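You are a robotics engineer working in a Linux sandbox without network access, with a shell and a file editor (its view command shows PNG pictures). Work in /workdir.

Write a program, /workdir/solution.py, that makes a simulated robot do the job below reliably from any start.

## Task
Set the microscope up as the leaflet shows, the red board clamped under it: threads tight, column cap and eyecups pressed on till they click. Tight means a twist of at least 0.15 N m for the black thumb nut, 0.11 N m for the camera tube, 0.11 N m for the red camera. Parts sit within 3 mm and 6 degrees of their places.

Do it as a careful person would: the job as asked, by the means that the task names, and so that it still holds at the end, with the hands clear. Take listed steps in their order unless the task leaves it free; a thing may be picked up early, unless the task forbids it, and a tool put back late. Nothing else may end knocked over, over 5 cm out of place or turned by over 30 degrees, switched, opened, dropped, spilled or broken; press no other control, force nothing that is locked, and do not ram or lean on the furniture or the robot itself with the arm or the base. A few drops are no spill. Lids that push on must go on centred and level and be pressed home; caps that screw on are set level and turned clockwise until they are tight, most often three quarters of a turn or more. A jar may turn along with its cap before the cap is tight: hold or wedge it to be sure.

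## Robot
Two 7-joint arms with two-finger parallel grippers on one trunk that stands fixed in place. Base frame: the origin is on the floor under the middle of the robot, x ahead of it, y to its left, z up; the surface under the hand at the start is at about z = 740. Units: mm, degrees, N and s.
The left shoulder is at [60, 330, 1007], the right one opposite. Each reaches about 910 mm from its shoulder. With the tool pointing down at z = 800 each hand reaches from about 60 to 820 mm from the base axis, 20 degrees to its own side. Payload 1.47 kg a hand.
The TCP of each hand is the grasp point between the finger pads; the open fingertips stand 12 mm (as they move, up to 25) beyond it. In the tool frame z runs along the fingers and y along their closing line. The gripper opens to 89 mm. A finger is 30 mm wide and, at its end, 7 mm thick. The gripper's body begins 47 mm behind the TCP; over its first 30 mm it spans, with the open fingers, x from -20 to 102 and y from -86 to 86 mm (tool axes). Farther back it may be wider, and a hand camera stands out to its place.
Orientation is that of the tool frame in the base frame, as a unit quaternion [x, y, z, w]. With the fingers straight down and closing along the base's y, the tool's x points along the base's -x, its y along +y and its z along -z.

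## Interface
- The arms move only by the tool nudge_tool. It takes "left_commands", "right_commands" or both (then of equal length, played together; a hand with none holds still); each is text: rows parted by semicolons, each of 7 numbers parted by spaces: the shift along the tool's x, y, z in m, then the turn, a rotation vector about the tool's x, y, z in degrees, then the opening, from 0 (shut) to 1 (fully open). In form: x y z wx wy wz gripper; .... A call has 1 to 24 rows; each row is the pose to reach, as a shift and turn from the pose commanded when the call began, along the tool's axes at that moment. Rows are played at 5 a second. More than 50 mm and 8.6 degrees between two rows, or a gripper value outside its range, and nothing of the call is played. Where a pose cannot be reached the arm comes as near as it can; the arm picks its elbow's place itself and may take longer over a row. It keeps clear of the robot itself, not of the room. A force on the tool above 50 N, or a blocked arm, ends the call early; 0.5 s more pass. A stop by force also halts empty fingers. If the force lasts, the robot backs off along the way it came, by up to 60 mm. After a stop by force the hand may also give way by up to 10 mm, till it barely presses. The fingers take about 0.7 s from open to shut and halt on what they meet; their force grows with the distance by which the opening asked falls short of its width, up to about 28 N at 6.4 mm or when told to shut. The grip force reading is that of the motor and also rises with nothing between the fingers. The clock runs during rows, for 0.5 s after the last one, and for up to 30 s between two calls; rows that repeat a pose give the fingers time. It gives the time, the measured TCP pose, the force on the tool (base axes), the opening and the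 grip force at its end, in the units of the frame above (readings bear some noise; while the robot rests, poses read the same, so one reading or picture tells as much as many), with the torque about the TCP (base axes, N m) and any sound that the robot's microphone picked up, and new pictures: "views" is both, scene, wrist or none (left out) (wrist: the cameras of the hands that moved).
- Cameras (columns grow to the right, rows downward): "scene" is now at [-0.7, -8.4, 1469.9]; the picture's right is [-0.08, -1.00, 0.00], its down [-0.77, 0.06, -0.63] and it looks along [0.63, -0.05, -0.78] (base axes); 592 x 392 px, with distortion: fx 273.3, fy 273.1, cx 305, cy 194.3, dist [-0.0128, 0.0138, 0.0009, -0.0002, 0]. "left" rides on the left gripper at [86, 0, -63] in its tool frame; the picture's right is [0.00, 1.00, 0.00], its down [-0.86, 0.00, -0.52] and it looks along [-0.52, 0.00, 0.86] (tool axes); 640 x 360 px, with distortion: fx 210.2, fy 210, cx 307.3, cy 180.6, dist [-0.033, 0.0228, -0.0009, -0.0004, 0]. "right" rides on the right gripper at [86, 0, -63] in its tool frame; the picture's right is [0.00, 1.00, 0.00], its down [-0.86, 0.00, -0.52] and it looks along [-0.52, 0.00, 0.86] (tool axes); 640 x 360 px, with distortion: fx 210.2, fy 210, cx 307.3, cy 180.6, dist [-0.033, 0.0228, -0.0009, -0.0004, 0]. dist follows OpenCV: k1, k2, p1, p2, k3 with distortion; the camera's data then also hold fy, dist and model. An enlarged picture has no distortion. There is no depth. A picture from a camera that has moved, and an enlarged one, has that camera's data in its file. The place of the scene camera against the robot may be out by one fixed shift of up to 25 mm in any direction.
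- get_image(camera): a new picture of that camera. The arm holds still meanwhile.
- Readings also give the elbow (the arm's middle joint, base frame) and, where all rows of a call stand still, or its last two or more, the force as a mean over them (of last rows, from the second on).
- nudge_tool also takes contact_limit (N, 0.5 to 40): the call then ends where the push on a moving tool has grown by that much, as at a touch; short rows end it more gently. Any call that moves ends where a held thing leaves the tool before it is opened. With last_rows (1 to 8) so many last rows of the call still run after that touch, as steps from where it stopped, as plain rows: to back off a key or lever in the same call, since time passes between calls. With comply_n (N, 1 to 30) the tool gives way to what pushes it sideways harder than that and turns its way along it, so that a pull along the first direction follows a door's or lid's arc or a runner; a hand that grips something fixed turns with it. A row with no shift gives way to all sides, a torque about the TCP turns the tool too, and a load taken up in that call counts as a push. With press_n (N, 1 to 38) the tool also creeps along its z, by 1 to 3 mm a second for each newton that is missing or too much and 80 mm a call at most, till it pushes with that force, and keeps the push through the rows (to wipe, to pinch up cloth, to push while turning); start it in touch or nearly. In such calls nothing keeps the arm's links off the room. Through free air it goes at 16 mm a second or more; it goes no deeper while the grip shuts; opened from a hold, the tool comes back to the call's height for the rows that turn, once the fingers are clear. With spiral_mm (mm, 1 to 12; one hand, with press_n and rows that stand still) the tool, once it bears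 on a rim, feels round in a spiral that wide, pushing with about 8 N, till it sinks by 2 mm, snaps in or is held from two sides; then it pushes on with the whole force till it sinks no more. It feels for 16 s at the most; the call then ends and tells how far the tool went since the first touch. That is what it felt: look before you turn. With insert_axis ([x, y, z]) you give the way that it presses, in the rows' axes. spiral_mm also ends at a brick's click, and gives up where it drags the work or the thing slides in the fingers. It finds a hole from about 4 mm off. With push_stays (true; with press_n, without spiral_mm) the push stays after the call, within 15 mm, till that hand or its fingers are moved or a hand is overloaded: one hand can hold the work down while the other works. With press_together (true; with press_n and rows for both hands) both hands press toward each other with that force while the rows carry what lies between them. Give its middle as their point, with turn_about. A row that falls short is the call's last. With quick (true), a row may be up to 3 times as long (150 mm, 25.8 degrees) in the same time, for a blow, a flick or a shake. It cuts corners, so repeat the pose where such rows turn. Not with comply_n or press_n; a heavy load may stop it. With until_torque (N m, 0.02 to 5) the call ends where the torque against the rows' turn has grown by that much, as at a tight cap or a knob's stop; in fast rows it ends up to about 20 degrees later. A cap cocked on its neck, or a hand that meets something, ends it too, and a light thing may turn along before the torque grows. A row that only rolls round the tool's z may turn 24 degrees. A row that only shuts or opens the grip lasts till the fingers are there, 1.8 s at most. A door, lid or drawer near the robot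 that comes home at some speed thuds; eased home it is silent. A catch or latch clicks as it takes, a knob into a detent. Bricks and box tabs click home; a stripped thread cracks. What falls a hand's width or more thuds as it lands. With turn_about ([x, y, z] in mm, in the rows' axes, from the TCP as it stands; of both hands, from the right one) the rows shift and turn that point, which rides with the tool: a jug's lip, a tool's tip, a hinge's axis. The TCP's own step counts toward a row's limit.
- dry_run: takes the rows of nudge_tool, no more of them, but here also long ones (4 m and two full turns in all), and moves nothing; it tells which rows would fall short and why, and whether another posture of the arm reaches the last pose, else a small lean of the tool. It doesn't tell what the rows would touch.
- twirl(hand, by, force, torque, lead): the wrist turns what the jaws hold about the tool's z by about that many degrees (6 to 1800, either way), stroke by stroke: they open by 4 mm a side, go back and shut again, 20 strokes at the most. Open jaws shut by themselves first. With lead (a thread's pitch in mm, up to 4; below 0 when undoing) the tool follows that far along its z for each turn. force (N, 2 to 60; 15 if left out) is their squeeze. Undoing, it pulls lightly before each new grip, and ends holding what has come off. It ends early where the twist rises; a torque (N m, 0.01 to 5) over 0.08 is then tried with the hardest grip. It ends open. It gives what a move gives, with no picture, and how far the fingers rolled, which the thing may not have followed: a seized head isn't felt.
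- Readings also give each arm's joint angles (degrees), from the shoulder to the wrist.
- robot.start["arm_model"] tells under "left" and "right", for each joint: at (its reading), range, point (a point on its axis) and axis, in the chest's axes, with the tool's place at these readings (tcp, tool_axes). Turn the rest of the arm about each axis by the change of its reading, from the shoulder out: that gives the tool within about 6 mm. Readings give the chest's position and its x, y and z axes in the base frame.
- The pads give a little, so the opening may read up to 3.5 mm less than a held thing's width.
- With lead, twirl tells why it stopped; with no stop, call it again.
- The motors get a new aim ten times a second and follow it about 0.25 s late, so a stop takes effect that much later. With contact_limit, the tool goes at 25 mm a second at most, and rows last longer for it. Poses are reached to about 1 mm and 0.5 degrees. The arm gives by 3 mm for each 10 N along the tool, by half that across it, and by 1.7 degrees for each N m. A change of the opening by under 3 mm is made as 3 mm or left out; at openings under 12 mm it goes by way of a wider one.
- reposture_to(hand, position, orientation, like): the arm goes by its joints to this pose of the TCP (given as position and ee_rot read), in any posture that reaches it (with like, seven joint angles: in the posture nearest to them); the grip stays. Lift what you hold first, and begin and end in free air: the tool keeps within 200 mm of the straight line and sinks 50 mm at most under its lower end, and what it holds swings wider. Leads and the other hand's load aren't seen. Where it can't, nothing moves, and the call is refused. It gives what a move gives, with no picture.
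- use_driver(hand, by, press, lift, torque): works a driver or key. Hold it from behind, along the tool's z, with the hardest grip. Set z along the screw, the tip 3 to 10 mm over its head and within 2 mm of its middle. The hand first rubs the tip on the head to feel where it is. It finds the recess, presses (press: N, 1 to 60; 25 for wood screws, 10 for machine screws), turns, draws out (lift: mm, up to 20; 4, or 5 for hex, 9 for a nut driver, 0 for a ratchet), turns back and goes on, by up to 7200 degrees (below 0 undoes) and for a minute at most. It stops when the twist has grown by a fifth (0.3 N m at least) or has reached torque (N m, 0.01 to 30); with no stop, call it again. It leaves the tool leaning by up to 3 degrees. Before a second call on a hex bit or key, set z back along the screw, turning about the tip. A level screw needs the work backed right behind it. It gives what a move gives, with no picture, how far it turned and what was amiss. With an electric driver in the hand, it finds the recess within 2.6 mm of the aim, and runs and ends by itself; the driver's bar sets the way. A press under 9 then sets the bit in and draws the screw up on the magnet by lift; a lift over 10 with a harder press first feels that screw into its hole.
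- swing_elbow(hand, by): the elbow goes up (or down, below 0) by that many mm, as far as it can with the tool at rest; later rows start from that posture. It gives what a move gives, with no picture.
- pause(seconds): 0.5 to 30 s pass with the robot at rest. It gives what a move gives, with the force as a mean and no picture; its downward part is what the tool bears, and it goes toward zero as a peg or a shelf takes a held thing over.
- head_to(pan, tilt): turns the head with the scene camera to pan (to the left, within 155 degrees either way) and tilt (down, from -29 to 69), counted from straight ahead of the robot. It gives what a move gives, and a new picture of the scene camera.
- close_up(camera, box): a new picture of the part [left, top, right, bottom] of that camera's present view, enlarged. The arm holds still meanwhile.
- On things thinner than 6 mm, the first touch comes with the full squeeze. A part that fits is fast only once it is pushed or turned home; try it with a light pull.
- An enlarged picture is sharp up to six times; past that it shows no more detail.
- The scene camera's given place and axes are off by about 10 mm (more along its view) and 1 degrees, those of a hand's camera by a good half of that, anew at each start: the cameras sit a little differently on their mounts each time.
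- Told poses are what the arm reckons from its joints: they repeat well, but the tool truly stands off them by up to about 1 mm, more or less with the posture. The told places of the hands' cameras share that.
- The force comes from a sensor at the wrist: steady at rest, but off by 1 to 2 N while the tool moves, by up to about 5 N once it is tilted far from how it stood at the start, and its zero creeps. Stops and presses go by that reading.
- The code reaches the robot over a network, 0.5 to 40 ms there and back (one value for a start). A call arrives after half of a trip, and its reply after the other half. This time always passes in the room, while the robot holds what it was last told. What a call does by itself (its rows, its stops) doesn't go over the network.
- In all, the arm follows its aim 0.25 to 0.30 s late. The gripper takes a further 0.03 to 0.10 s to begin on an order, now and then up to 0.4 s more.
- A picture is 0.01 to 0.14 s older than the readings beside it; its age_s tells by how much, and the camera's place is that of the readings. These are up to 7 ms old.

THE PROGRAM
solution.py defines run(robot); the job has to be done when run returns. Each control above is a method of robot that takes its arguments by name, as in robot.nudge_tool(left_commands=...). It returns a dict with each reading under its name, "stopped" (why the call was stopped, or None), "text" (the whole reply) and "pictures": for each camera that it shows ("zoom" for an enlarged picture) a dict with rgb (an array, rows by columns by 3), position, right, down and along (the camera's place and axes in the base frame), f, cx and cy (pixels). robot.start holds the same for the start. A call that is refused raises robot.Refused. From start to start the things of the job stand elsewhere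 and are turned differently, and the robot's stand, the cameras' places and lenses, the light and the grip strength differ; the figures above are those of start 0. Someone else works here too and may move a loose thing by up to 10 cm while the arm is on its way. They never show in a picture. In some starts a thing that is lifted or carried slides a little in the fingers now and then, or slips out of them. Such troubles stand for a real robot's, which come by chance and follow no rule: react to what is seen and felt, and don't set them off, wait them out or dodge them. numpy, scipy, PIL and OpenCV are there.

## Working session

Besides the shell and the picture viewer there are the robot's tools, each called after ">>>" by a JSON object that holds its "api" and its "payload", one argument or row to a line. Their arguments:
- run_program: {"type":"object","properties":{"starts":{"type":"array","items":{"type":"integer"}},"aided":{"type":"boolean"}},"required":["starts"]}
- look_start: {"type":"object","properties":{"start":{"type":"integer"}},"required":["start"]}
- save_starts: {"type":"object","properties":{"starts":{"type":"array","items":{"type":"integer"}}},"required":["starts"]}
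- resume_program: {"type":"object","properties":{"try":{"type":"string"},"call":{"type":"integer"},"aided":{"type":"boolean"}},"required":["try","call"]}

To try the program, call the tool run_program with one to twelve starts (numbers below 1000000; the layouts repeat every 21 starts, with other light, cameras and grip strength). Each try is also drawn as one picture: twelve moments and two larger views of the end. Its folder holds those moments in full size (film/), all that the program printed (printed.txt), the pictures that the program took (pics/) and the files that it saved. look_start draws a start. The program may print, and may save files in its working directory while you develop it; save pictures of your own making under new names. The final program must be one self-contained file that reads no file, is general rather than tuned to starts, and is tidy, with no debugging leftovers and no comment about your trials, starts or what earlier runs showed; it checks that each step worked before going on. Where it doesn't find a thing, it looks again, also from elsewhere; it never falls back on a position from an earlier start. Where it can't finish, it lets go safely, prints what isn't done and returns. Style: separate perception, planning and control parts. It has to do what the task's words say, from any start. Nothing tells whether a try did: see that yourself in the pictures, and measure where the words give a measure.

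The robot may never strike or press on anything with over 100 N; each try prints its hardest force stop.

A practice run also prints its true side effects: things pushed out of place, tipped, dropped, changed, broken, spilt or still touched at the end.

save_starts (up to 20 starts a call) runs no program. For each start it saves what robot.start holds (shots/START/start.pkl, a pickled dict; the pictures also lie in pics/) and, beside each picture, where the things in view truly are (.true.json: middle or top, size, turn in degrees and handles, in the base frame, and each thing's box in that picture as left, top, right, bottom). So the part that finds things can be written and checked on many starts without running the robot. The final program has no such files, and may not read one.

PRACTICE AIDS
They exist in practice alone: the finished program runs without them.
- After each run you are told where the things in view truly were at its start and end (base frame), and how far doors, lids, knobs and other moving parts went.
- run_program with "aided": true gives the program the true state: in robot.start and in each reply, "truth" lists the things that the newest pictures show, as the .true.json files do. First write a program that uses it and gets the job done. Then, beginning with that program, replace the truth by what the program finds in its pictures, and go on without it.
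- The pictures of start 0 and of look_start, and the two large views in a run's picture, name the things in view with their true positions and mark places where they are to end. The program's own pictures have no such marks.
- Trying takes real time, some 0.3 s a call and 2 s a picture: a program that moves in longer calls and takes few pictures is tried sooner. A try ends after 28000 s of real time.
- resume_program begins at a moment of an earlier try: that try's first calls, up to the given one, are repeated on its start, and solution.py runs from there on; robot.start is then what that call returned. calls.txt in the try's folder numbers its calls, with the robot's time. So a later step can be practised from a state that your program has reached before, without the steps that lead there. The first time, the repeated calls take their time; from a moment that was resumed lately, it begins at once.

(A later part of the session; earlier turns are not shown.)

```bash
cd /workdir; sed -n 1,380p src/50_plan.py
```

```text
# =====================================================================================
# Planning: the leaflet's steps, and where each thing can be held
# =====================================================================================

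@dataclass(eq=False)
class Step:
    """A thing of this kind goes to a seat on an earlier one, guided over the last mm of its way down.

    It is let go the drop above its seat, or pressed by fingertips that far apart, or turned on a thread till tight.
    """
    name: str
    kind: str
    parent: str
    seat: np.ndarray
    guided: float
    drop: float = 0.0
    press: float = 0.0
    lead: float = 0.0
    twist: float = 0.0


def pair(kind, parent, seats, guided, **more):
    return [Step(f'{side} {kind}', kind, parent.format(side), seat, guided, **more)
            for side, seat in zip(('left', 'right'), seats)]


STEPS = [
    Step('holder', 'holder', 'base', shift(z=DECK), 5),
    Step('board', 'board', 'holder', shift(z=14), 2, drop=3.2),
    *pair('clamp', 'holder', [shift(0, STUD_Y * side, 15.8) for side in SIDES], 15.5, drop=4),
    *pair('nut', 'holder', [shift(0, STUD_Y * side, 23.8) for side in SIDES], 11, lead=1, twist=0.15),
    Step('sleeve', 'sleeve', 'base', shift(COLUMN_X, 0, 30), COLUMN_TOP - 30),
    Step('arm', 'arm', 'base', shift(COLUMN_X, 0, 140), COLUMN_TOP - 140),
    Step('cap', 'cap', 'base', shift(COLUMN_X, 0, COLUMN_TOP - 11), 11, press=14),
    Step('zoom', 'zoom', 'arm', shift(-COLUMN_X, 0, -18), 49),
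    Step('head', 'head', 'zoom', shift(-2.6, 0, 88.5), 19),
    *pair('eyepiece', 'head', [mouth @ shift(z=-20) for mouth in MOUTHS], 20),
    *pair('eyecup', '{} eyepiece', [shift(z=42)] * 2, 6, press=25),
    Step('tube', 'tube', 'head', PORT, 7, lead=1.8, twist=0.11),
    Step('camera', 'camera', 'tube', shift(z=35), 7, lead=1.8, twist=0.11),
    *pair('lamp', 'base', [shift(0, SOCKET_Y * side, DECK) @ turn(Z, -90 * side) for side in SIDES], 16)]


def family(name):
    """The name of a step's thing, and those of all that it bears."""
    return [name, *(member for step in STEPS if step.parent == name for member in family(step.name))]


@dataclass
class Pinch:
    """Two opposite sides: the point between them, the line across, and how far past it the fingertips may go."""
    middle: tuple
    headings: tuple
    width: float
    depths: tuple
    cost: float = 0.0
    steepest: float = 180.0
    firm: bool = True
    slants: tuple = (0,)


def makeshift(middle, headings, width, depths):
    """A pinch that is good enough only to move a thing to a better place."""
    return Pinch(middle, headings, width, depths, 5, 60, False)


def by_ends(length, depths):
    return Pinch((0, 0, length / 2), (90,), length, depths, 5, 30, False, (90, -90))


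ALL_ROUND = tuple(range(0, 180, 30))
PINCHES = {
    'holder': [Pinch((0, 0, 9), (0,), 52, (6.5, 3.5)),
               *(makeshift((0, STUD_Y * side, 28), ALL_ROUND, 6, (8,)) for side in SIDES)],
    'board': [Pinch((0, 0, 1), (0,), 34, (3.2,), steepest=0), makeshift((0, 0, 1), (90,), 62, (2.7, -0.3)),
              *(makeshift((0, y, 1), (0,), 34, (3.2, -0.3)) for y in (0, 24, -24))],
    'clamp': [Pinch((0, 0, 6), (90,), 34, (4.5,), steepest=10), Pinch((0, 0, 6), (0,), 16, (4.5,), steepest=10),
              makeshift((0, 0, 6), (90,), 34, (4.5, 3)), makeshift((0, 0, 6), (0,), 16, (4.5, 3))],
    'nut': [Pinch((0, 0, 8.5), (0,), 24, (6, 4.8, 3.5)), makeshift((0, 0, 8.5), (0,), 24, (1.5,)), by_ends(13, (8, 5))],
    'sleeve': [Pinch((0, 0, 98), (0,), 38, (18, 12, 7)), Pinch((0, 0, 65), (0,), 38, (14, 8), 1),
               makeshift((0, 0, 100), (45,), 53, (14, 8))],
    'arm': [Pinch((-6, 0, 45), (90,), 52, (14, 9)), Pinch((0, 0, 46), (0,), 52, (12, 7)),
            makeshift((0, 0, 48), (45, 135), 73, (12,))],
    'cap': [Pinch((0, 0, 8.5), (0,), 34, (6.5, 5, 3.5)), makeshift((0, 0, 8.5), (45,), 48, (6, 3.5)),
            makeshift((0, 0, 8.5), (0,), 34, (0.5,)), by_ends(16, (10,))],
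    'zoom': [Pinch((0, 0, 98), (0, 90), 46, (10, 7, 4)), Pinch((0, 0, 72), ALL_ROUND, 56.4, (14, 8), 0.5, 75),
             makeshift((0, 0, 99), (45, 135), 65, (10, 6))],
    'head': [Pinch((12, 0, 42), (90,), 54, (16, 11, 7)), makeshift((17.4, 0, 65), ALL_ROUND, 20, (2,)),
             makeshift((9, 0, 50), (30, 150), 72, (8,))],
    'eyepiece': [Pinch((0, 0, 34), (0,), 30, (11, 8, 5)), by_ends(48, (9, 5))],
    'eyecup': [Pinch((0, 0, 11), (0,), 35, (8, 6, 4)), makeshift((0, 0, 11), (0,), 35, (2,)), by_ends(14, (10, 6))],
    'tube': [Pinch((0, 0, 21), (0,), 29, (14, 10, 6)), by_ends(41.5, (9, 5)),
             Pinch((0, 0, 19), (90,), 47, (9, 5), 9, 150, False, (40, -40))],
    'camera': [Pinch((0, 0, 28), (0,), 46, (15, 10)), makeshift((0, 0, 30), (45,), 62, (12,))],
    'lamp': [Pinch((0, 0, 30), (0, 90), 24, (11, 8, 5)), makeshift((0, 0, 30), (45, 135), 33.5, (10, 6)),
             makeshift((0, 0, 62), ALL_ROUND, 6.6, (12,)), makeshift((25, 0, 80), (90,), 18, (12, 8))]}
LEANS = (0, *(side * lean for lean in (8, 15, 22, 28, 35, 42, 50, 60, 75, 90, 105, 120, 135, 150) for side in SIDES), 180)


@dataclass(eq=False)
class Grasp:
    """The tool's frame in the frame of the thing that it holds."""
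    tool: np.ndarray
    width: float
    cost: float
    firm: bool


@lru_cache(maxsize=None)
def grasps_of(kind):
    grasps, flips = [], (0, 180)[:1 + kind.symmetry % 2]
    for pinch in PINCHES[kind.name]:
        for across, flip, slant in product(pinch.headings, flips, pinch.slants):
            closing = pose(pinch.middle) @ turn(Z, across - 90 + flip) @ turn(X, slant)
            for lean, aside, depth in product(LEANS, (0, -8, 8), pinch.depths):
                if abs(lean) <= pinch.steepest:
                    tool = closing @ turn(Y, 180 + lean) @ shift(-aside, 0, depth - fingertip(pinch.width))
                    cost = min(abs(lean) / 25, 3) + 0.12 * (pinch.depths[0] - depth) + abs(aside) * (0.04 if lean else 0.2)
                    grasps.append(Grasp(tool, pinch.width, pinch.cost + cost, pinch.firm))
    return grasps


# =====================================================================================
# Planning: the reach of the arms and the room that they need
# =====================================================================================

DOWN = turn(Y, 180)


def beads(start, end, radius):
    """Balls (rows of centre and radius) along a line."""
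    count = int(np.linalg.norm(np.subtract(end, start)) / min(radius, 18)) + 2
    return np.c_[np.linspace(start, end, count), np.full(count, radius)]


@lru_cache(maxsize=200)
def hand_balls(width, spacing=5):
    """Balls that cover the gripper, its camera and the wrist, in the tool's frame."""
    rims = Shape(finger_solids(width), spacing).edges
    rows = [rims[rims[:, 9] == 0][:, [0, 1, 2, 9]],
            beads((91, -3, -68), (91, 3, -68), 19), beads((88, 0, -80), (33, 0, -118), 12),
            beads((-42, -10, -96), (-42, 10, -96), 20), beads((0, 0, -140), (0, 0, -180), 40),
            beads((0, 0, -200), (0, 0, -245), 44)]
    rows += [beads((x, radius - 54, z), (x, 54 - radius, z), radius)
             for x, z, radius in ((12, -57, 11), (-12, -57, 11), (0, -56, 10), (0, -80, 26), (0, -112, 35))]
    knuckle = [np.interp(width, (0, 22, 44, 67, WIDEST), values) for values in ((45, 56, 65, 74, 81), (-42, -48, -55, -63, -71))]
    tip, half = fingertip(width), width / 2
    for side in SIDES:
        rows += [beads((x, side * (half + 9), tip - 45), (x, side * 20, -76), 7) for x in (-9, 9)]
        bends = [(0, side * y, z) for y, z in ((half + 10, tip - 36), (half + 26, tip - 61), knuckle, (45, -91))]
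        rows += [beads(start, end, 9) for start, end in zip(bends, bends[1:])]
    return np.vstack(rows)


@lru_cache(maxsize=None)
def outer_balls(width):
    """Those of the hand's balls that a flat surface can touch first."""
    balls = hand_balls(width)
    return balls[np.unique((balls[:, :3] @ Probe.SIGHTS.T + balls[:, 3:]).argmax(axis=0))]


def shape_balls(shape, frame):
    """Balls that cover a shape at a frame."""
    points = probe_of(shape, 200).points[:3].T
    return np.c_[carry(frame, points), np.full(len(points), shape.radius / 25)]


def spread_balls(frames, balls):
    """The balls, given in a frame, at each of the frames."""
    centres = balls[:, :3] @ frames[:, :3, :3].swapaxes(1, 2) + frames[:, None, :3, 3]
    return np.concatenate([centres, np.broadcast_to(balls[:, 3:], (*centres.shape[:2], 1))], axis=2)


def clearance(balls, bodies, enough):
    """For each set of balls, its least distance from the bodies, up to what is enough."""
    least = np.full(balls.shape[:2], float(enough))
    centres, radii = balls[..., :3], balls[..., 3]
    low, high = (centres - balls[..., 3:]).min(axis=(0, 1)), (centres + balls[..., 3:]).max(axis=(0, 1))
    for body in bodies:
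        if np.linalg.norm(body.centre - body.centre.clip(low, high)) < body.shape.radius + enough:
            local = carry(inverse(body.frame), centres)
            outside = np.maximum(body.shape.hull.min(axis=0) - local, local - body.shape.hull.max(axis=0))
            near = outside.max(axis=2) < radii + enough
            least[near] = np.minimum(least[near], body.shape.distance(local[near]) - radii[near])
    return least.min(axis=1)


def headroom(balls):
    return (balls[..., 2] - balls[..., 3]).min(axis=-1) - TABLE


def resemble(frames, model):
    """Which of the frames are within about 20 degrees and a finger's length of the model."""
    near = np.linalg.norm((frames - model)[..., :3, 3], axis=-1) < 60
    return near & (np.sum((frames * model)[..., :3, :3], axis=(-2, -1)) > 2.87)


def excess(values, easy, limit):
    """A cost that grows from 0 at the easy value to 1 at the limit, and is infinite beyond."""
    share = np.maximum((np.asarray(values) - easy) / (limit - easy), 0)
    return np.where(share > 1, np.inf, share ** 2)


class Joints:
    """An arm's joints as the robot tells them. They follow the tool by the least motion, and shun their ends."""

    HOME = np.array([-134.0, 67, 139, 131, -39, 105, -104])

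    def __init__(self, model, chest):
        self.zero, (self.low, self.high) = np.array(model['at']), np.transpose(model['range'])
        self.points, self.axes = np.add(model['point'], chest), unit(model['axis'])
        self.tool = pose(np.add(model['tcp'], chest), np.transpose(model['tool_axes']))

    def links(self, angles):
        """The tool's frame, and a point and the direction of each axis."""
        swings = Rotation.from_rotvec(self.axes * (angles - self.zero)[:, None], degrees=True).as_matrix()
        frame, points, axes = pose(), [], []
        for point, axis, swing in zip(self.points, self.axes, swings):
            points.append(carry(frame, point))
            axes.append(frame[:3, :3] @ axis)
            frame = frame @ pose(point - swing @ point, swing)
        return frame @ self.tool, np.array(points), np.array(axes)

    def follow(self, frames):
        """The angles and the points of the joints as the tool goes from home through the frames."""
        angles = self.HOME
        for frame in np.repeat(frames, 2, axis=0):
            tool, points, axes = self.links(angles)
            miss = np.r_[(frame - tool)[:3, 3] / 300, Rotation.from_matrix(frame[:3, :3] @ tool[:3, :3].T).as_rotvec()]
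            effect = np.c_[np.cross(axes, tool[:3, 3] - points) / 300, axes].T
            ease = 0.1 * (angles.clip(self.low + 30, self.high - 30) - angles)
            wanted = np.linalg.solve(effect @ effect.T + 1e-4 * np.eye(6), np.degrees(miss) - effect @ ease)
            angles = angles + ease + effect.T @ wanted
            yield angles, points


class Limb:
    """What one arm can reach with its elbow up and out. A state is a tool's position, lean and unwound yaw."""

    UPPER, FORE, FORE_BEND, TOOL, OFFSET, SWIVEL = 297.7, 351.2, np.radians(12.7), 246.8, 76.0, np.radians(30)
    UNSEEN_ROOM = [Body(Shape([block('grey', 900, 600, 0, 900)], 100), shift(y=950 * side)) for side in SIDES]

    def __init__(self, name, joints):
        self.name, self.joints, self.shoulder = name, joints, joints.points[0]
        self.side, self.shunned = np.sign(self.shoulder[1]), []
        self.home = shift(300, 480 * self.side, 1060) @ turn(Z, 60 * self.side) @ DOWN

    def posture(self, frames):
        """The tool's root, the wrist, and the direction from there up the forearm."""
        along = frames[..., :3, 2]
        wrist = root = frames[..., :3, 3] - self.TOOL * along
        for _ in range(3):
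            span = np.linalg.norm(self.shoulder - wrist, axis=-1, keepdims=True)
            back = (self.shoulder - wrist) / span
            level = unit(np.cross(back, Z))
            out = np.cos(self.SWIVEL) * np.cross(level, back) + np.sin(self.SWIVEL) * self.side * level
            cosine = (self.FORE ** 2 + span ** 2 - self.UPPER ** 2) / (2 * self.FORE * span)
            rise = np.arccos(cosine.clip(-1, 1)) + self.FORE_BEND
            forearm = np.cos(rise) * back + np.sin(rise) * out
            wrist = root + self.OFFSET * unit(forearm - along * np.sum(forearm * along, axis=-1, keepdims=True))
        return root, wrist, forearm

    def roll(self, frames):
        """The tool's yaw, and how far it has rolled from the place near the end of the last joint's range."""
        yaw = np.degrees(np.arctan2(-frames[..., 1, 0] - frames[..., 0, 1], frames[..., 1, 1] - frames[..., 0, 0]))
        reach = frames[..., :3, 3] - self.TOOL * frames[..., :3, 2] - self.shoulder
        radial = np.degrees(np.arctan2(reach[..., 1], reach[..., 0]))
        roll = (self.side * (yaw - radial) + 45) % 360 - 45
        return radial + self.side * roll, roll

    def strain(self, frames):
        """A cost for each frame of the tool; infinite where the arm can't take it."""
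        _, wrist, forearm = self.posture(frames)
        span, roll = np.linalg.norm(wrist - self.shoulder, axis=-1), self.roll(frames)[1]
        lean = np.degrees(np.arccos(-frames[..., 2, 2].clip(-1, 1)))
        straight = -np.sum(forearm * frames[..., :3, 2], axis=-1)
        return (3 * excess(span, 590, 640) + excess(-span, -330, -250) + 3 * excess(-roll, -20, 30)
                + 2 * excess(roll, 250, 300) + 2 * excess(straight, 0.8, 1.01) + 2 * excess(-straight, 0.5, 0.9)
                + 5 * excess(lean, 0, 90) + 12 * excess(lean, 42, 80) + excess(-self.side * wrist[..., 1], 0, 200)
                + sum(4 * resemble(frames, frame) for frame in self.shunned))

    def copes(self, frames, bodies):
        """Whether the arm gets from home through the frames with its joints off their ends and its forearm clear."""
        angles, points = (np.array(track) for track in zip(*self.joints.follow(frames)))
        spare = np.minimum(angles - self.joints.low, self.joints.high - angles).min()
        forearm = np.insert(np.linspace(points[:, 4], points[:, 3], 7, axis=1), 3, 55, axis=2)
        return spare > 8 and angles[:, 5].min() > 20 and clearance(forearm, [*bodies, *self.UNSEEN_ROOM], 1).min() > 0

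    def balls(self, frames, held):
        """The balls of the hand, the wrist and the forearm at each frame, with more margin far from the TCP."""
        root, wrist, forearm = self.posture(frames)
        held = np.c_[held[:, :3], held[:, 3] + np.interp(np.linalg.norm(held[:, :3], axis=1), (55, 115), (0, 4))]
        limb = [((root + wrist) / 2, 55)] + [(wrist + up * forearm, 68 + up / 14) for up in range(0, 281, 70)]
        limb = np.stack([np.c_[centres, np.full(len(frames), radius)] for centres, radius in limb], axis=1)
        return np.concatenate([spread_balls(frames, held), limb], axis=1)

    def state(self, frame):
        along = frame[:3, 2]
        return np.r_[frame[:3, 3], unit(np.cross(-Z, along))[:2] * angle_between(-Z, along), self.roll(frame)[0]]

    @staticmethod
    def frames(states):
        lean = Rotation.from_rotvec(states[:, 3:] * (1, 1, 0), degrees=True)
        frames = np.tile(pose(), (len(states), 1, 1))
        frames[:, :3, :3] = (lean * Rotation.from_rotvec(states[:, 3:] * Z, degrees=True)).as_matrix()
        frames[:, :3, 3] = states[:, :3]
        return frames @ DOWN

    def between(self, first, second, stride, swing):
        """Frames from one state to another, at most the stride (mm) and the swing (degrees) apart."""
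        change = second - first
        count = int(max(np.linalg.norm(change[:3]) / stride, (np.linalg.norm(change[3:5]) + abs(change[5])) / swing))
        return self.frames(np.linspace(first, second, count + 2))

    def along(self, states, stride, swing):
        return np.concatenate([self.between(*ends, stride, swing)[1:] for ends in zip(states, states[1:])])


def cheapest_path(costs, revise):
    """The cheapest nodes from node 0 to node 1, where revise tells what a link with a hopeful cost really costs."""
    while True:
        best, before = np.r_[0, np.full(len(costs) - 1, np.inf)], np.zeros(len(costs), int)
        changed = np.array([0])
        while len(changed):
            offers = best[changed, None] + costs[changed]
            better = np.flatnonzero(offers.min(axis=0) < np.minimum(best, best[1]))
            before[better], best[better] = changed[offers.argmin(axis=0)[better]], offers.min(axis=0)[better]
            changed = better
        if np.isinf(best[1]):
            return None
        path = [1]
        while path[0]:
            path.insert(0, before[path[0]])
        for link in reversed(list(zip(path, path[1:]))):
            cost = revise(*sorted(link))
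            if cost > costs[link] + 1e-6:
                costs[link] = costs[link[::-1]] = cost
                break
        else:
            return path


def find_way(limb, start, end, held, bodies):
    """States from start to end that keep the arm and what it holds clear of the bodies, and high over the table."""
    ends = [limb.state(start), limb.state(end)]
    states = list(ends)
    for state, pull, rise in product(ends, (0, 0.3, 0.6, 1), (0, 50, 110, 190)):
        front = np.array([450, 200 * limb.side, max(state[2], 930)])
        states.append(np.r_[state[:3] + pull * (front - state[:3]) + rise * Z, state[3:]])
        if pull == 1 or rise == 110:
            states.append(states[-1] * (1, 1, 1, 0, 0, 1))
    plain, chance = len(states), np.random.default_rng(0)
    states = np.r_[states, np.repeat(states, 5, axis=0) + chance.normal(size=(5 * plain, 6)) * (70, 90, 40, 12, 12, 30)]
    change = states[:, None] - states
    lengths = np.linalg.norm(change[..., :3], axis=2) + np.linalg.norm(change[..., 3:], axis=2) + 40
    at_ends = limb.balls(np.array([start, end]), held)
    room, lowest = clearance(at_ends, bodies, 20), min(25, headroom(at_ends).min() - 2)
    if room[1] < -3:
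        return None

    def crowding(frames):
        balls = limb.balls(frames, held)
        away = np.linalg.norm(frames[:, None, :3, 3] - [start[:3, 3], end[:3, 3]], axis=2)
        least = np.minimum(10, (room - 2 + 0.08 * away).min(axis=1))
        return excess(-clearance(balls, bodies, 40), -40, -least), excess(-headroom(balls), -135, -lowest)

    @lru_cache(maxsize=None)
    def revise(first, second):
        frames = limb.between(states[first], states[second], 20, 10)
        strain, roll = limb.strain(frames)[1:-1], limb.roll(frames)[1]
        if np.isinf(strain).any() or np.abs(np.diff(roll)).max() > 90:
            return np.inf
        near, low = crowding(frames)
        sideways = np.linalg.norm(change[first, second] * (1, 1, 0, 1, 1, 1)) + 1
        return lengths[first, second] * (1 + 8 * near.mean()) + 8 * sideways * low.mean() + 2 * strain.sum()

    for count in (plain, len(states)):
        frames = limb.frames(states[:count])
```

```bash
cd /workdir; sed -n 381,730p src/50_plan.py
```

```text
        free = np.isfinite(limb.strain(frames) + sum(crowding(frames))) | (np.arange(count) < 2)
        costs = np.where(free & free[:, None], lengths[:count, :count], np.inf)
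        if path := cheapest_path(costs * (1 if count == plain else 3), revise):
            return list(states[path])


# =====================================================================================
# Planning: which hand takes a thing how, and where it is put down on the way
# =====================================================================================

STROKE = 90


@dataclass(eq=False)
class Station:
    """A place of a thing: its like frames, its way out, and how far and how wide open the empty hand comes.

    A seat has its step, and a crowd of bodies that have yet to be set up before its turn comes.
    """
    frames: list
    way_out: np.ndarray
    standoff: float = 140.0
    gaps: tuple = (7.0, 3.5)
    cost: float = 0.0
    step: Step = None
    crowd: tuple = ()

    @property
    def stroke(self):
        return STROKE if self.step and self.step.twist else 0

    def sweeps(self, frames, tools, count):
        """The tool's frames along the empty hand's way, and along the way that it goes with the thing."""
        shares = np.linspace(0, 1, count) ** 2
        strokes = [frames @ turn(Z, -self.stroke * share) @ np.linalg.inv(frames) @ tools
                   for share in np.linspace(1, 0, count, endpoint=False) if self.stroke]
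        return (np.array([tools @ shift(z=-self.standoff * share) for share in shares] + strokes),
                np.array([pose(self.way_out * share) @ tools for share in shares[::max(1, count // 6)]]
                         + [pose(self.way_out) @ tools]))


@dataclass(eq=False)
class Visit:
    """A hand's call at a station."""
    station: Station
    frame: np.ndarray
    tool: np.ndarray
    opening: float

    @property
    def hover(self):
        return self.tool @ shift(z=-self.station.standoff)

    @property
    def lifted(self):
        return moved(self.tool, self.station.way_out)


@dataclass
class Leg:
    thing: Thing
    limb: Limb
    grasp: Grasp
    pick: Visit
    put: Visit


def lying_station(thing):
    return Station([thing.frame @ spin for spin in thing.kind.turns], 40 * Z)


def seat_station(step, seat, crowd):
    spins = Kind('thread', None, Kind.ROUND).turns if step.twist else KINDS[step.kind].turns
    return Station([seat @ shift(z=step.drop) @ spin for spin in spins], seat[:3, 2] * (step.guided + 25),
                   standoff=60, gaps=(3.5,), step=step, crowd=crowd)


def spare_stations(thing, bodies, outline):
    """Free places on the table at which the thing can be put down to be taken anew."""
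    kind = thing.kind
    toppled = angle_between(thing.frame[:3, 2], Z) > 60
    rests = [rest for rest in kind.rests if rest[2, 2] > 0.99 or toppled and abs(rest[2, 2]) < 0.25][:3]
    spots = np.array(list(product(range(440, 761, 25), range(-500, 501, 25), [TABLE])), float)
    stations = []
    for rest in rests:
        upright = rest[2, 2] > 0.99
        for yaw in range(0, 360 // kind.symmetry if upright else 360, 30):
            frames = np.array([pose(spot) @ turn(Z, yaw) @ rest for spot in spots[:1]]).repeat(len(spots), axis=0)
            frames[:, :3, 3] += spots - spots[0]
            balls = spread_balls(frames, shape_balls(kind.shape, pose())[::3])
            room = np.minimum(clearance(balls, bodies, 70), inside(outline, balls).min(axis=1) + 5)
            worth = 3 * excess(-room, -70, -14) + np.abs(spots[:, 1]) / 600 + np.abs(spots[:, 0] - 500) / 400
            for _ in range(8 if upright else 3):
                best = worth.argmin()
                if np.isfinite(worth[best]):
                    stations.append(replace(lying_station(Thing(kind, frames[best])), cost=2.5 + worth[best] / 2))
                worth[np.linalg.norm(spots - spots[best], axis=1) < 110] = np.inf
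    return stations


@lru_cache(maxsize=None)
def suits(kind, grasp, opening):
    """Whether the open hand gets to the grasp, and shuts, without meeting the thing elsewhere."""
    way = np.array([grasp.tool @ shift(z=-back) for back in range(0, 61, 6)])
    thing = [Body(kind.shape, pose())]
    return (clearance(spread_balls(way, hand_balls(opening)), thing, 5).min() > 2
            and clearance(spread_balls(way[:1], hand_balls(grasp.width)), thing, 5).min() > -1.2)


class RouteSearch:
    """Finds the legs by which the hands bring a thing from the first station to the second, by way of others."""

    def __init__(self, thing, stations, holds, bodies):
        self.thing, self.kind, self.stations, self.holds, self.bodies = thing, thing.kind, stations, holds, bodies
        self.hopes, self.visits = [self.screen(station) for station in stations], {}
        self.costs = np.array([hopes.min(axis=1) for hopes in self.hopes])

    def screen(self, station):
        """The hopeful cost of each hold at each of the station's frames, by reach and by height over the table."""
        hopes = np.full((len(self.holds), len(station.frames)), np.inf)
        for limb, width in {(limb, grasp.width) for limb, grasp in self.holds}:
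            rows = [row for row, hold in enumerate(self.holds) if hold[0] is limb and hold[1].width == width]
            frames = np.tile(station.frames, (len(rows), 1, 1))
            tools = frames @ np.repeat([self.holds[row][1].tool for row in rows], len(station.frames), axis=0)
            costs = np.repeat([self.holds[row][1].cost / 2 + station.cost + 0.01 for row in rows], len(station.frames))
            clear = np.repeat([self.holds[row][1].firm or not station.step for row in rows], len(station.frames))
            clear &= tools[:, 2, 2] < -0.1
            clear[clear] = headroom(spread_balls(tools[clear], outer_balls(width))) > 1.2
            ways = np.concatenate(station.sweeps(frames[clear], tools[clear], 2))
            costs[clear] += limb.strain(ways).max(axis=0, initial=0)
            costs[clear] += np.where(np.ptp(limb.roll(ways)[1], axis=0) > 180, np.inf, 0)
            hopes[rows] = np.where(clear, costs, np.inf).reshape(len(rows), -1)
        return hopes

    def visit(self, station, limb, grasp, frame):
        """The visit with the opening that suits best, and what its closeness to other things costs."""
        tool = frame @ grasp.tool
        empty, laden = station.sweeps(frame, tool, 13)
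        best, bodies = (np.inf, None), [*self.bodies, *station.crowd]
        for rank, slack in enumerate(station.gaps):
            span = 2 * np.linalg.norm(self.kind.shape.hull[:, :2], axis=1).max() if station.stroke else grasp.width
            opening = round(min(span + 2 * slack, WIDEST), 1)
            least = np.inf if suits(self.kind, grasp, opening) else 0
            for frames, width in ((laden[:1], grasp.width), (empty, opening), (laden, grasp.width)):
                if least > 0.7:
                    balls = limb.balls(frames, hand_balls(width))
                    least = min(least, clearance(balls, bodies, 12).min(), 12 * (headroom(balls).min() > 1))
            cost = rank + 4 * excess(-least, -12, -0.7) ** 2
            if cost < best[0]:
                best = (cost, Visit(station, frame, tool, opening))
            if cost < 1:
                break
        return best

    def confirm(self, place, hold):
        """Replaces the hopeful cost of a hold at a station by the true one; gives the visit if that is no worse."""
        station, hopes, hope = self.stations[place], self.hopes[place][hold], self.costs[place, hold]
        while np.isfinite(hopes.min()) and (place, hold, hopes.argmin()) not in self.visits:
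            spin = hopes.argmin()
            cost, self.visits[place, hold, spin] = self.visit(station, *self.holds[hold], station.frames[spin])
            hopes[spin] += cost
        self.costs[place, hold] = hopes.min()
        return self.visits.get((place, hold, hopes.argmin())) if hopes.min() <= hope < np.inf else None

    def cheapest(self, fewest):
        """The cost of the route that seems cheapest, and its legs as rows of place, hold and next place."""
        best, routes, found = np.r_[0, np.full(len(self.stations) - 1, np.inf)], [[]] * len(self.stations), (np.inf, [])
        for count in range(1, 5):
            places = np.flatnonzero(best < found[0])
            if not len(places):
                break
            offers = best[places, None] + self.costs[places]
            arrivals = offers.min(axis=0) + self.costs
            holds, best = arrivals.argmin(axis=1), arrivals.min(axis=1)
            origins = places[offers[:, holds].argmin(axis=0)]
            routes = [routes[origin] + [(origin, hold, end)] for end, (origin, hold) in enumerate(zip(origins, holds))]
            if count >= fewest and best[1] < found[0]:
                found = (best[1], routes[1])
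            best[:2] = np.inf
        return found

    def shun(self, place, limb, tool):
        """Makes those of an arm's holds dearer that bring its tool to the station much as in this frame."""
        rows = [row for row, hold in enumerate(self.holds) if hold[0] is limb]
        tools = np.array([self.holds[row][1].tool for row in rows])
        for spin, frame in enumerate(self.stations[place].frames):
            self.hopes[place][rows, spin] += 3 * resemble(tools, inverse(frame) @ tool)
        self.costs[place] = self.hopes[place].min(axis=1)

    def route(self, fewest, passable):
        """The cost and the first leg of the cheapest route whose legs are all passable."""
        verdicts = {}
        while len(verdicts) < 30 and (found := self.cheapest(fewest))[1]:
            cost, links = found
            calls = sorted((place, hold) for origin, hold, end in links for place in (origin, end))
            if not all(self.confirm(place, hold) for place, hold in calls):
                continue
            legs = [Leg(self.thing, *self.holds[hold], self.confirm(origin, hold), self.confirm(end, hold))
                    for origin, hold, end in links]
            for leg, (origin, hold, end) in zip(legs, links):
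                if (leg.pick, leg.put) not in verdicts:
                    verdicts[leg.pick, leg.put] = passable(leg)
                if not verdicts[leg.pick, leg.put]:
                    self.hopes[origin][hold] = np.inf
                    self.shun(origin, leg.limb, leg.pick.tool)
                    self.shun(end, leg.limb, leg.put.tool)
                    break
            else:
                return cost, legs[0]
        return np.inf, None


# =====================================================================================
# Planning: what to do next
# =====================================================================================

SURVEY_LANES = {'left': (510, 300, 90), 'right': (-560, -340, -120)}
SURVEY_PATTERNS = ((0, 0, 0), (-40, 70, -22), (30, -40, 14))


class Planner:
    EASY = 10

    def __init__(self, limbs, scene):
        self.limbs, self.scene = limbs, scene

    def survey_frames(self, limb, pattern):
        """The tool's frames for pictures of its half of the table, moved outward where the microscope stands."""
        ahead, aside, yaw = SURVEY_PATTERNS[pattern % len(SURVEY_PATTERNS)] * np.array([1, limb.side, limb.side])
        lanes = SURVEY_LANES[limb.name]
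        for x, y, pitch in [(516, y, 0) for y in lanes] + [(685, y, 11) for y in lanes[::-1]]:
            attitude = turn(Z, yaw) @ turn(Y, -pitch) @ DOWN
            frames = np.array([shift(x + ahead, y + aside + limb.side * out, 1050) @ attitude
                               for out in (*range(0, 201, 25), -50, -100)])
            room = clearance(limb.balls(frames, hand_balls(WIDEST, 12)), self.scene.things, 40)
            yield from frames[np.isfinite(limb.strain(frames)) & (room > 30)][:1]

    def open_steps(self):
        return [step for step in STEPS if step.name not in self.scene.placed]

    def things_for(self, step):
        """The things that may serve for a step, the one on its own side first."""
        things = self.scene.loose(KINDS[step.kind])
        return sorted(things, key=lambda thing: thing.centre[1], reverse=not step.name.startswith('right'))

    def goal_of(self, step):
        seats, crowd = {name: thing.frame for name, thing in self.scene.placed.items()}, []
        for earlier in self.open_steps():
            seats[earlier.name] = seats[earlier.parent] @ earlier.seat
            if earlier is step:
                return seat_station(step, seats[step.name], tuple(crowd))
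            crowd.append(Body(KINDS[earlier.kind].shape, seats[earlier.name]))

    def passable(self, leg, bodies):
        """Whether there are ways to the thing, on with it and home again, and whether the arm copes with them."""
        limb, pick, put, shape = leg.limb, leg.pick, leg.put, leg.thing.shape
        laden = np.vstack([hand_balls(leg.grasp.width, 12), shape_balls(shape, inverse(leg.grasp.tool))])
        stroke = put.frame @ turn(Z, -put.station.stroke) @ leg.grasp.tool
        parts = ((limb.home, pick.hover, hand_balls(WIDEST, 12), [Body(shape, pick.frame)], [pick.tool]),
                 (pick.lifted, put.lifted, laden, [], [put.tool, stroke, put.tool]),
                 (put.hover, limb.home, hand_balls(put.opening, 12), [Body(shape, put.frame)], []))
        states = []
        for start, end, balls, more, then in parts:
            way = find_way(limb, start, end, balls, [*bodies, *more])
            if way is None:
                return False
            states += [*way, *map(limb.state, then)]
        return limb.copes(limb.along(states, 40, 7), bodies)

    def route(self, thing, stations, bodies, fewest=1):
        """The cost and the first leg of the best route of a thing from where it lies to the first station."""
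        source, goal = lying_station(thing), stations[0]
        if np.linalg.norm(thing.frame[:3, 3] - goal.frames[0][:3, 3]) < 15:
            source = replace(source, way_out=goal.way_out, standoff=100)
        holds = [(limb, grasp) for limb in self.limbs for grasp in grasps_of(thing.kind)]
        return RouteSearch(thing, [source, *stations], holds, bodies).route(fewest, lambda leg: self.passable(leg, bodies))

    def first_leg(self, thing, step, bodies):
        """How to move the thing next: to its seat or, if that is hard or not yet due, to a better place."""
        goal, due = self.goal_of(step), step is self.open_steps()[0]
        routes = [self.route(thing, [goal], bodies) if due else (np.inf, None)]
        if routes[0][0] > self.EASY:
            spares = spare_stations(thing, [*self.scene.things, *goal.crowd], self.scene.outline)
            routes.append(self.route(thing, [goal, *(replace(spare, crowd=goal.crowd) for spare in spares)], bodies, 2))
        return min(routes, key=lambda route: route[0])[1]

    def next_leg(self, step):
        """The next leg toward a step: of a thing of its kind or, where that is hemmed in, of a neighbour."""
        things = self.things_for(step)
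        for thing in things:
            if leg := self.first_leg(thing, step, self.scene.others(thing)):
                return leg
        for thing in things:
            later = [(other, later) for later in self.open_steps()[1:] for other in self.things_for(later)[:1]]
            for other, its_step in sorted(later, key=lambda item: item[0].distance([thing.centre])[0])[:3]:
                if self.first_leg(thing, step, self.scene.others(thing, other)):
                    return self.first_leg(other, its_step, self.scene.others(other))

    def is_urgent(self, step):
        """Whether the thing for a later step should be moved now, as the microscope will be in the way by then."""
        steps, goal = self.open_steps(), self.goal_of(step)
        gone = [thing for earlier in steps[:steps.index(step)] for thing in self.things_for(earlier)[:1]]
        for thing in self.things_for(step)[:1]:
            bodies = self.scene.others(thing, *gone)
            cost = self.route(thing, [goal], [*bodies, *goal.crowd])[0]
            return cost > self.EASY and (np.isinf(cost) or cost > self.route(thing, [goal], bodies)[0] + 1)
        return False

    def early_leg(self, step):
        for thing in self.things_for(step)[:1]:
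            return self.first_leg(thing, step, self.scene.others(thing))

    def viewpoint(self, thing, limbs, shunned=None):
        """An arm, and a free frame of its tool from which the thing is in open view, and not as from the shunned eye."""
        frames = np.array([pose(thing.centre) @ turn(Z, yaw) @ turn(Y, 180 - lean) @ shift(z=-thing.shape.radius - 85)
                           for yaw in range(0, 360, 20) for lean in range(-30, 61, 15)])
        eyes, others, offers = (frames @ HAND_CAMERA)[:, :3, 3], self.scene.others(thing), []
        points = carry(thing.frame, probe_of(thing.shape, 50).points[:3].T)
        for limb in limbs:
            room = clearance(limb.balls(frames, hand_balls(WIDEST, 12)), self.scene.things, 30)
            costs = limb.strain(frames) + 2 * excess(-room, -30, -10)
            if shunned is not None:
                costs += 6 * unit(eyes - thing.centre) @ unit(shunned - thing.centre)
            for index in np.argsort(costs)[:min(12, np.isfinite(costs).sum())]:
                hidden = np.any([other.hides(points, eyes[index]) for other in others], axis=0).mean()
                offers.append((costs[index] + 8 * hidden, limb, frames[index]))
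        for _, limb, frame in sorted(offers, key=lambda offer: offer[0]):
            way = find_way(limb, limb.home, frame, hand_balls(WIDEST, 12), self.scene.things)
            if way and limb.copes(limb.along(way, 40, 7), self.scene.things):
                return limb, frame
        return None, None

    def rechecked(self, leg, visit):
        """The visit anew for the leg's grasp and the visit's frame, if it is still in reach and free."""
        station = replace(visit.station, frames=[visit.frame])
        search = RouteSearch(leg.thing, [station], [(leg.limb, leg.grasp)], self.scene.others(leg.thing))
        return search.confirm(0, 0) or search.confirm(0, 0)

    def pressing_frame(self, limb, thing, opening, near):
        """The tool's frame that sets the lowest edges of its fingertips on the middle of the thing's top."""
        top = thing.frame @ shift(z=thing.shape.hull[:, 2].max() + 3.9)
        poses = list(product(range(0, 360, 15), range(-40, 41, 10)))
        frames = np.array([top @ turn(Z, spin) @ turn(Y, 180 + lean) @ shift(12 * np.sign(lean), 0, 3.9 - fingertip(opening))
                           for spin, lean in poses])
        ways = np.array([pose(thing.frame[:3, 2] * height) @ frames for height in (-4, 12, 30)])
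        costs = limb.strain(ways).max(axis=0) + np.abs(poses)[:, 1] / 8 + np.abs(limb.roll(frames)[1] - limb.roll(near)[1]) / 200
        for way in ways:
            room = clearance(limb.balls(way, hand_balls(opening)), self.scene.others(thing), 12)
            costs += 2 * excess(-room, -12, -0.7) ** 2
        return frames[costs.argmin()] if np.isfinite(costs.min()) else None
```

```bash
cd /workdir; cat src/30_views.py
```

```text
# =====================================================================================
# Perception: pictures, and the fit of a shape's edges to them
# =====================================================================================

class Camera:
    """A hand's camera. Its offset (base axes) and its mount correct the place that it is told to have."""

    SIZE = np.array([640, 360])

    def __init__(self, picture, tool):
        self.focal, self.middle = picture['f'], np.array([picture['cx'], picture['cy']])
        self.offset = (tool @ HAND_CAMERA)[:3, 3] - picture['position']
        self.mount, self.table_colour = pose(), None

    def box_round(self, points):
        """The part of its picture that shows these points of the tool's frame."""
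        local = carry(inverse(HAND_CAMERA @ self.mount), points)
        pixels = (self.middle + self.focal * local[:, :2] / np.maximum(local[:, 2:], 20)).clip(0, self.SIZE)
        half = np.clip((np.ptp(pixels, axis=0) / self.SIZE).max(), 1 / 6, 0.9) * self.SIZE / 2
        middle = ((pixels.min(axis=0) + pixels.max(axis=0)) / 2).clip(half, self.SIZE - half)
        return [*(middle - half), *(middle + half)]


@lru_cache(maxsize=50)
def fingers_at(width):
    return Shape(finger_solids(width), 2.0)


class View:
    """An enlarged picture from a hand whose fingers, at this opening, cover a part of it."""

    def __init__(self, picture, camera, width):
        self.rgb, self.camera, self.mount = picture['rgb'], camera, camera.mount
        self.focal, self.middle = picture['f'], np.array([picture['cx'], picture['cy']])
        axes = np.array([picture['right'], picture['down'], picture['along']], float).T
        self.told = pose(picture['position'] + camera.offset, Rotation.from_matrix(axes).as_matrix())
        self.tool = self.told @ inverse(HAND_CAMERA)
        self.size, self.cover = np.array(self.rgb.shape[1::-1]), [Body(fingers_at(width), self.tool)]

    def uncovered(self):
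        view = copy(self)
        view.cover = []
        return view

    @property
    def frame(self):
        return self.told @ self.mount

    @property
    def eye(self):
        return self.frame[:3, 3]

    def project(self, points):
        local = carry(inverse(self.frame), points)
        return self.middle + self.focal * local[..., :2] / np.maximum(local[..., 2:], 1.0)

    def rays(self, pixels):
        local = np.c_[(pixels - self.middle) / self.focal, np.ones(len(pixels))]
        return local @ self.frame[:3, :3].T

    def holds(self, pixels, border=2):
        return np.all((pixels >= border) & (pixels <= self.size - 1 - border), axis=-1)

    def pixel_size(self, point):
        return carry(inverse(self.frame), point)[..., 2] / self.focal

    @cached_property
    def slopes(self):
        tone = cv2.GaussianBlur(np.sqrt(self.rgb.astype(np.float32) + 6), (0, 0), 0.9)
        red, green, blue = cv2.split(tone)
        tone = cv2.merge([(red + green + blue) / 3, 0.8 * (red - blue), 0.8 * (red - green)])
        return [cv2.Sobel(tone, cv2.CV_32F, dx, 1 - dx, scale=1 / 8) for dx in (1, 0)]

    def steps_across(self, pixels, normals, reach):
        """Offset and strength of the colour step at each pixel along each normal, and the rise in brightness."""
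        offsets = np.arange(-reach - 1, reach + 2, dtype=np.float32)
        tangents = normals[:, ::-1] * (-1, 1)
        slopes = [0, 0]
        for side, axis in product((-1.5, 0, 1.5), (0, 1)):
            at = ((pixels + side * tangents)[:, None] + offsets[:, None] * normals[:, None]).astype(np.float32)
            slopes[axis] += cv2.remap(self.slopes[axis], at, None, cv2.INTER_LINEAR) / 3
        rise, along = (slopes[0] * d[:, :1, None] + slopes[1] * d[:, 1:, None] for d in (normals, tangents))
        across, along = np.linalg.norm(rise, axis=2), np.linalg.norm(along, axis=2)
        before, here, after = across[:, :-2], across[:, 1:-1], across[:, 2:]
        strength = np.where((here >= before) & (here > after), here - 1.5 * along[:, 1:-1], 0).clip(min=0)
        exact = offsets[1:-1] + 0.5 * (before - after) / np.minimum(before - 2 * here + after, -1e-6)
        return exact, strength, rise[:, 1:-1, 0]


def visible_edges(body, view, others=()):
    """Indices, places, tangents and outward normals of the edge points in view, and which are contours."""
    rows = body.shape.edges
    point, first, second, radius = rows[:, :3], rows[:, 3:6], rows[:, 6:9], rows[:, 9]
    sight = unit(carry(inverse(body.frame), view.eye) - point)
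    facing = np.array([np.sum(first * sight, axis=1), np.sum(second * sight, axis=1)])
    contour = facing[0] * facing[1] < 0
    crease = (facing.min(axis=0) > 0.15) & (radius < 1.6)
    mix = np.where(contour, np.abs(facing[::-1]), 1.0)
    out = unit(first * mix[0][:, None] + second * mix[1][:, None])
    tangent = np.cross(first, second)
    local = point + radius[:, None] * out
    keep = np.flatnonzero((contour | crease) & (np.abs(np.sum(tangent * sight, axis=1)) < 0.93))
    keep = keep[view.holds(view.project(carry(body.frame, local[keep])), 4)]
    clear = local + 0.5 * out
    keep = keep[body.shape.distance(clear[keep]) > 0.02]
    for other in (body, *others, *view.cover):
        keep = keep[~other.hides(carry(body.frame, clear[keep]), view.eye)]
    return keep, local[keep], tangent[keep], out[keep], contour[keep]


class EdgeMatch:
    """The colour steps of one view that lie near a body's visible edges."""

    FAINT, CLEAR = 0.035, 0.25

    def __init__(self, body, view, reach, others=()):
        self.body, self.view = body, view
        self.index, self.local, tangents, outward, self.contour = visible_edges(body, view, others)
        self.scale = view.pixel_size(body.centre)
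        if not len(self.local):
            return
        self.pixels, along, out = (view.project(carry(body.frame, self.local + 0.2 * way))
                                   for way in (0, tangents, outward))
        self.normals = unit(along - self.pixels)[:, ::-1] * (1, -1)
        self.normals[np.sum(self.normals * (out - self.pixels), axis=1) < 0] *= -1
        offsets, strength, rise = view.steps_across(self.pixels, self.normals, int(np.clip(reach / self.scale, 3, 60)))
        dark = body.shape.edges[self.index, 10:] > 0
        strength[dark & np.where(self.contour[:, None], rise < -0.15, np.abs(rise) > 0.6)] = 0
        best = np.argsort(-strength, axis=1)[:, :5]
        self.offsets, strength = (np.take_along_axis(a, best, 1) for a in (offsets, strength))
        self.trust = np.clip((strength - self.FAINT) / (self.CLEAR - self.FAINT), 0, 1) ** 0.5

    def misfit(self, tolerance):
        """Offset (pixels) of the likeliest step from each edge point as it now projects, and its weight."""
        went = np.einsum('ij,ij->i', self.view.project(carry(self.body.frame, self.local)) - self.pixels, self.normals)
        offsets = self.offsets - went[:, None]
        weights = self.trust * np.exp(-0.5 * (offsets / max(tolerance / self.scale, 0.7)) ** 2)
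        best = weights.argmax(axis=1)[:, None]
        return np.take_along_axis(offsets, best, 1)[:, 0], np.take_along_axis(weights, best, 1)[:, 0]

    def agreement(self, went, tolerance):
        """How many edge points would lie on steps, for each row of distances (pixels) that they might go."""
        misses = (self.offsets - went[..., None]).astype(np.float32) / np.float32(max(tolerance / self.scale, 0.7))
        return (self.trust * np.exp(-0.5 * misses ** 2)).max(axis=2).sum(axis=1)

    def leverage(self, frame):
        """Pixels that each edge point moves for a unit twist of the body about the frame."""
        camera = self.view.frame
        points = carry(self.body.frame, self.local)
        seen = carry(inverse(camera), points)
        lean = -np.einsum('ij,ij->i', self.normals, seen[:, :2]) / seen[:, 2]
        pull = np.c_[self.normals, lean] * self.view.focal / seen[:, 2:] @ camera[:3, :3].T @ frame[:3, :3]
        return np.c_[pull, np.radians(np.cross(carry(inverse(frame), points), pull))]


COARSE_TO_FINE = ((6.0, 2.5), (3.0, 1.2), (1.6, 0.6), (1.0, 0.3))


class Unknown:
    """A frame that a fit may change: it is expected to stay within a spread (mm, degrees) about a pivot."""

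    def __init__(self, spread, pivot):
        self.weight, self.pivot, self.went = 1 / np.square(spread), pivot, np.zeros(6)


class FreeBody(Unknown):
    def __init__(self, bodies, spread, pivot=None):
        super().__init__(spread, pose(bodies[0].centre) if pivot is None else pivot)
        self.bodies = bodies

    def leverage(self, match):
        return match.leverage(self.pivot) * (match.body in self.bodies)

    def move(self, twist):
        for body in self.bodies:
            body.frame = self.pivot @ frame_of(twist) @ inverse(self.pivot) @ body.frame
        self.pivot = moved(self.pivot, self.pivot[:3, :3] @ twist[:3])


class FreeMount(Unknown):
    def __init__(self, mount):
        super().__init__((5, 5, 5, 0.4, 0.4, 0.4), mount)
        self.went = twist_of(mount)

    def leverage(self, match):
        return -match.leverage(match.view.frame) * (match.view.mount is self.pivot)

    def move(self, twist):
        self.pivot[:] = self.pivot @ frame_of(twist)


def edge_matches(sightings, reach, others):
    shown = list({body: None for body, _ in sightings}) + list(others)
    matches = [EdgeMatch(body, view, reach, [other for other in shown if other is not body]) for body, view in sightings]
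    return [match for match in matches if len(match.local)]


def fit_edges(sightings, unknowns, others=(), stages=COARSE_TO_FINE):
    """Changes the unknowns till the edges of each (body, view) lie on colour steps; gives the share that do."""
    weight = np.concatenate([unknown.weight for unknown in unknowns])
    support = []
    for reach, tolerance in stages:
        matches = edge_matches(sightings, reach, others)
        for _ in range(3):
            normal, support = np.diag(weight), []
            pull = -weight * np.concatenate([unknown.went for unknown in unknowns])
            for match in matches:
                offsets, trust = match.misfit(tolerance)
                leverage = np.hstack([unknown.leverage(match) for unknown in unknowns])
                weighted = leverage.T * trust / (4 * max(tolerance / match.scale, 1) ** 2)
                normal, pull = normal + weighted @ leverage, pull + weighted @ offsets
                support += list(trust)
            for unknown, twist in zip(unknowns, np.linalg.solve(normal, pull).reshape(-1, 6)):
                unknown.move(twist)
                unknown.went += twist
    return np.sum(support) / max(len(support), 20)


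def scout_edges(bodies, views, spread, others, pivot=None):
    """Like fit_edges for bodies that move as one, but first tries many places, so as not to take a wrong edge."""
    sightings, free = list(product(bodies, views)), FreeBody(bodies, spread, pivot)
    matches, chance = edge_matches(sightings, 3 * max(spread[:3]), others), np.random.default_rng(0)
    best = np.zeros((1, 6))
    for share, tolerance, count in ((1, 1.0, 700), (0.35, 0.7, 14), (0.15, 0.5, 10), (0.07, 0.35, 6)):
        tries = np.r_[best, best.repeat(count, axis=0) + chance.normal(size=(len(best) * count, 6)) * share * spread]
        score = sum(match.agreement(tries @ free.leverage(match).T, tolerance) for match in matches)
        best = tries[np.argsort(-(score + 1) * (1 - 0.01 * np.square(tries) @ free.weight))[:30]]
    free.move(best[0])
    free.went += best[0]
    return fit_edges(sightings, [free], others, COARSE_TO_FINE[2:] + COARSE_TO_FINE[3:])
```

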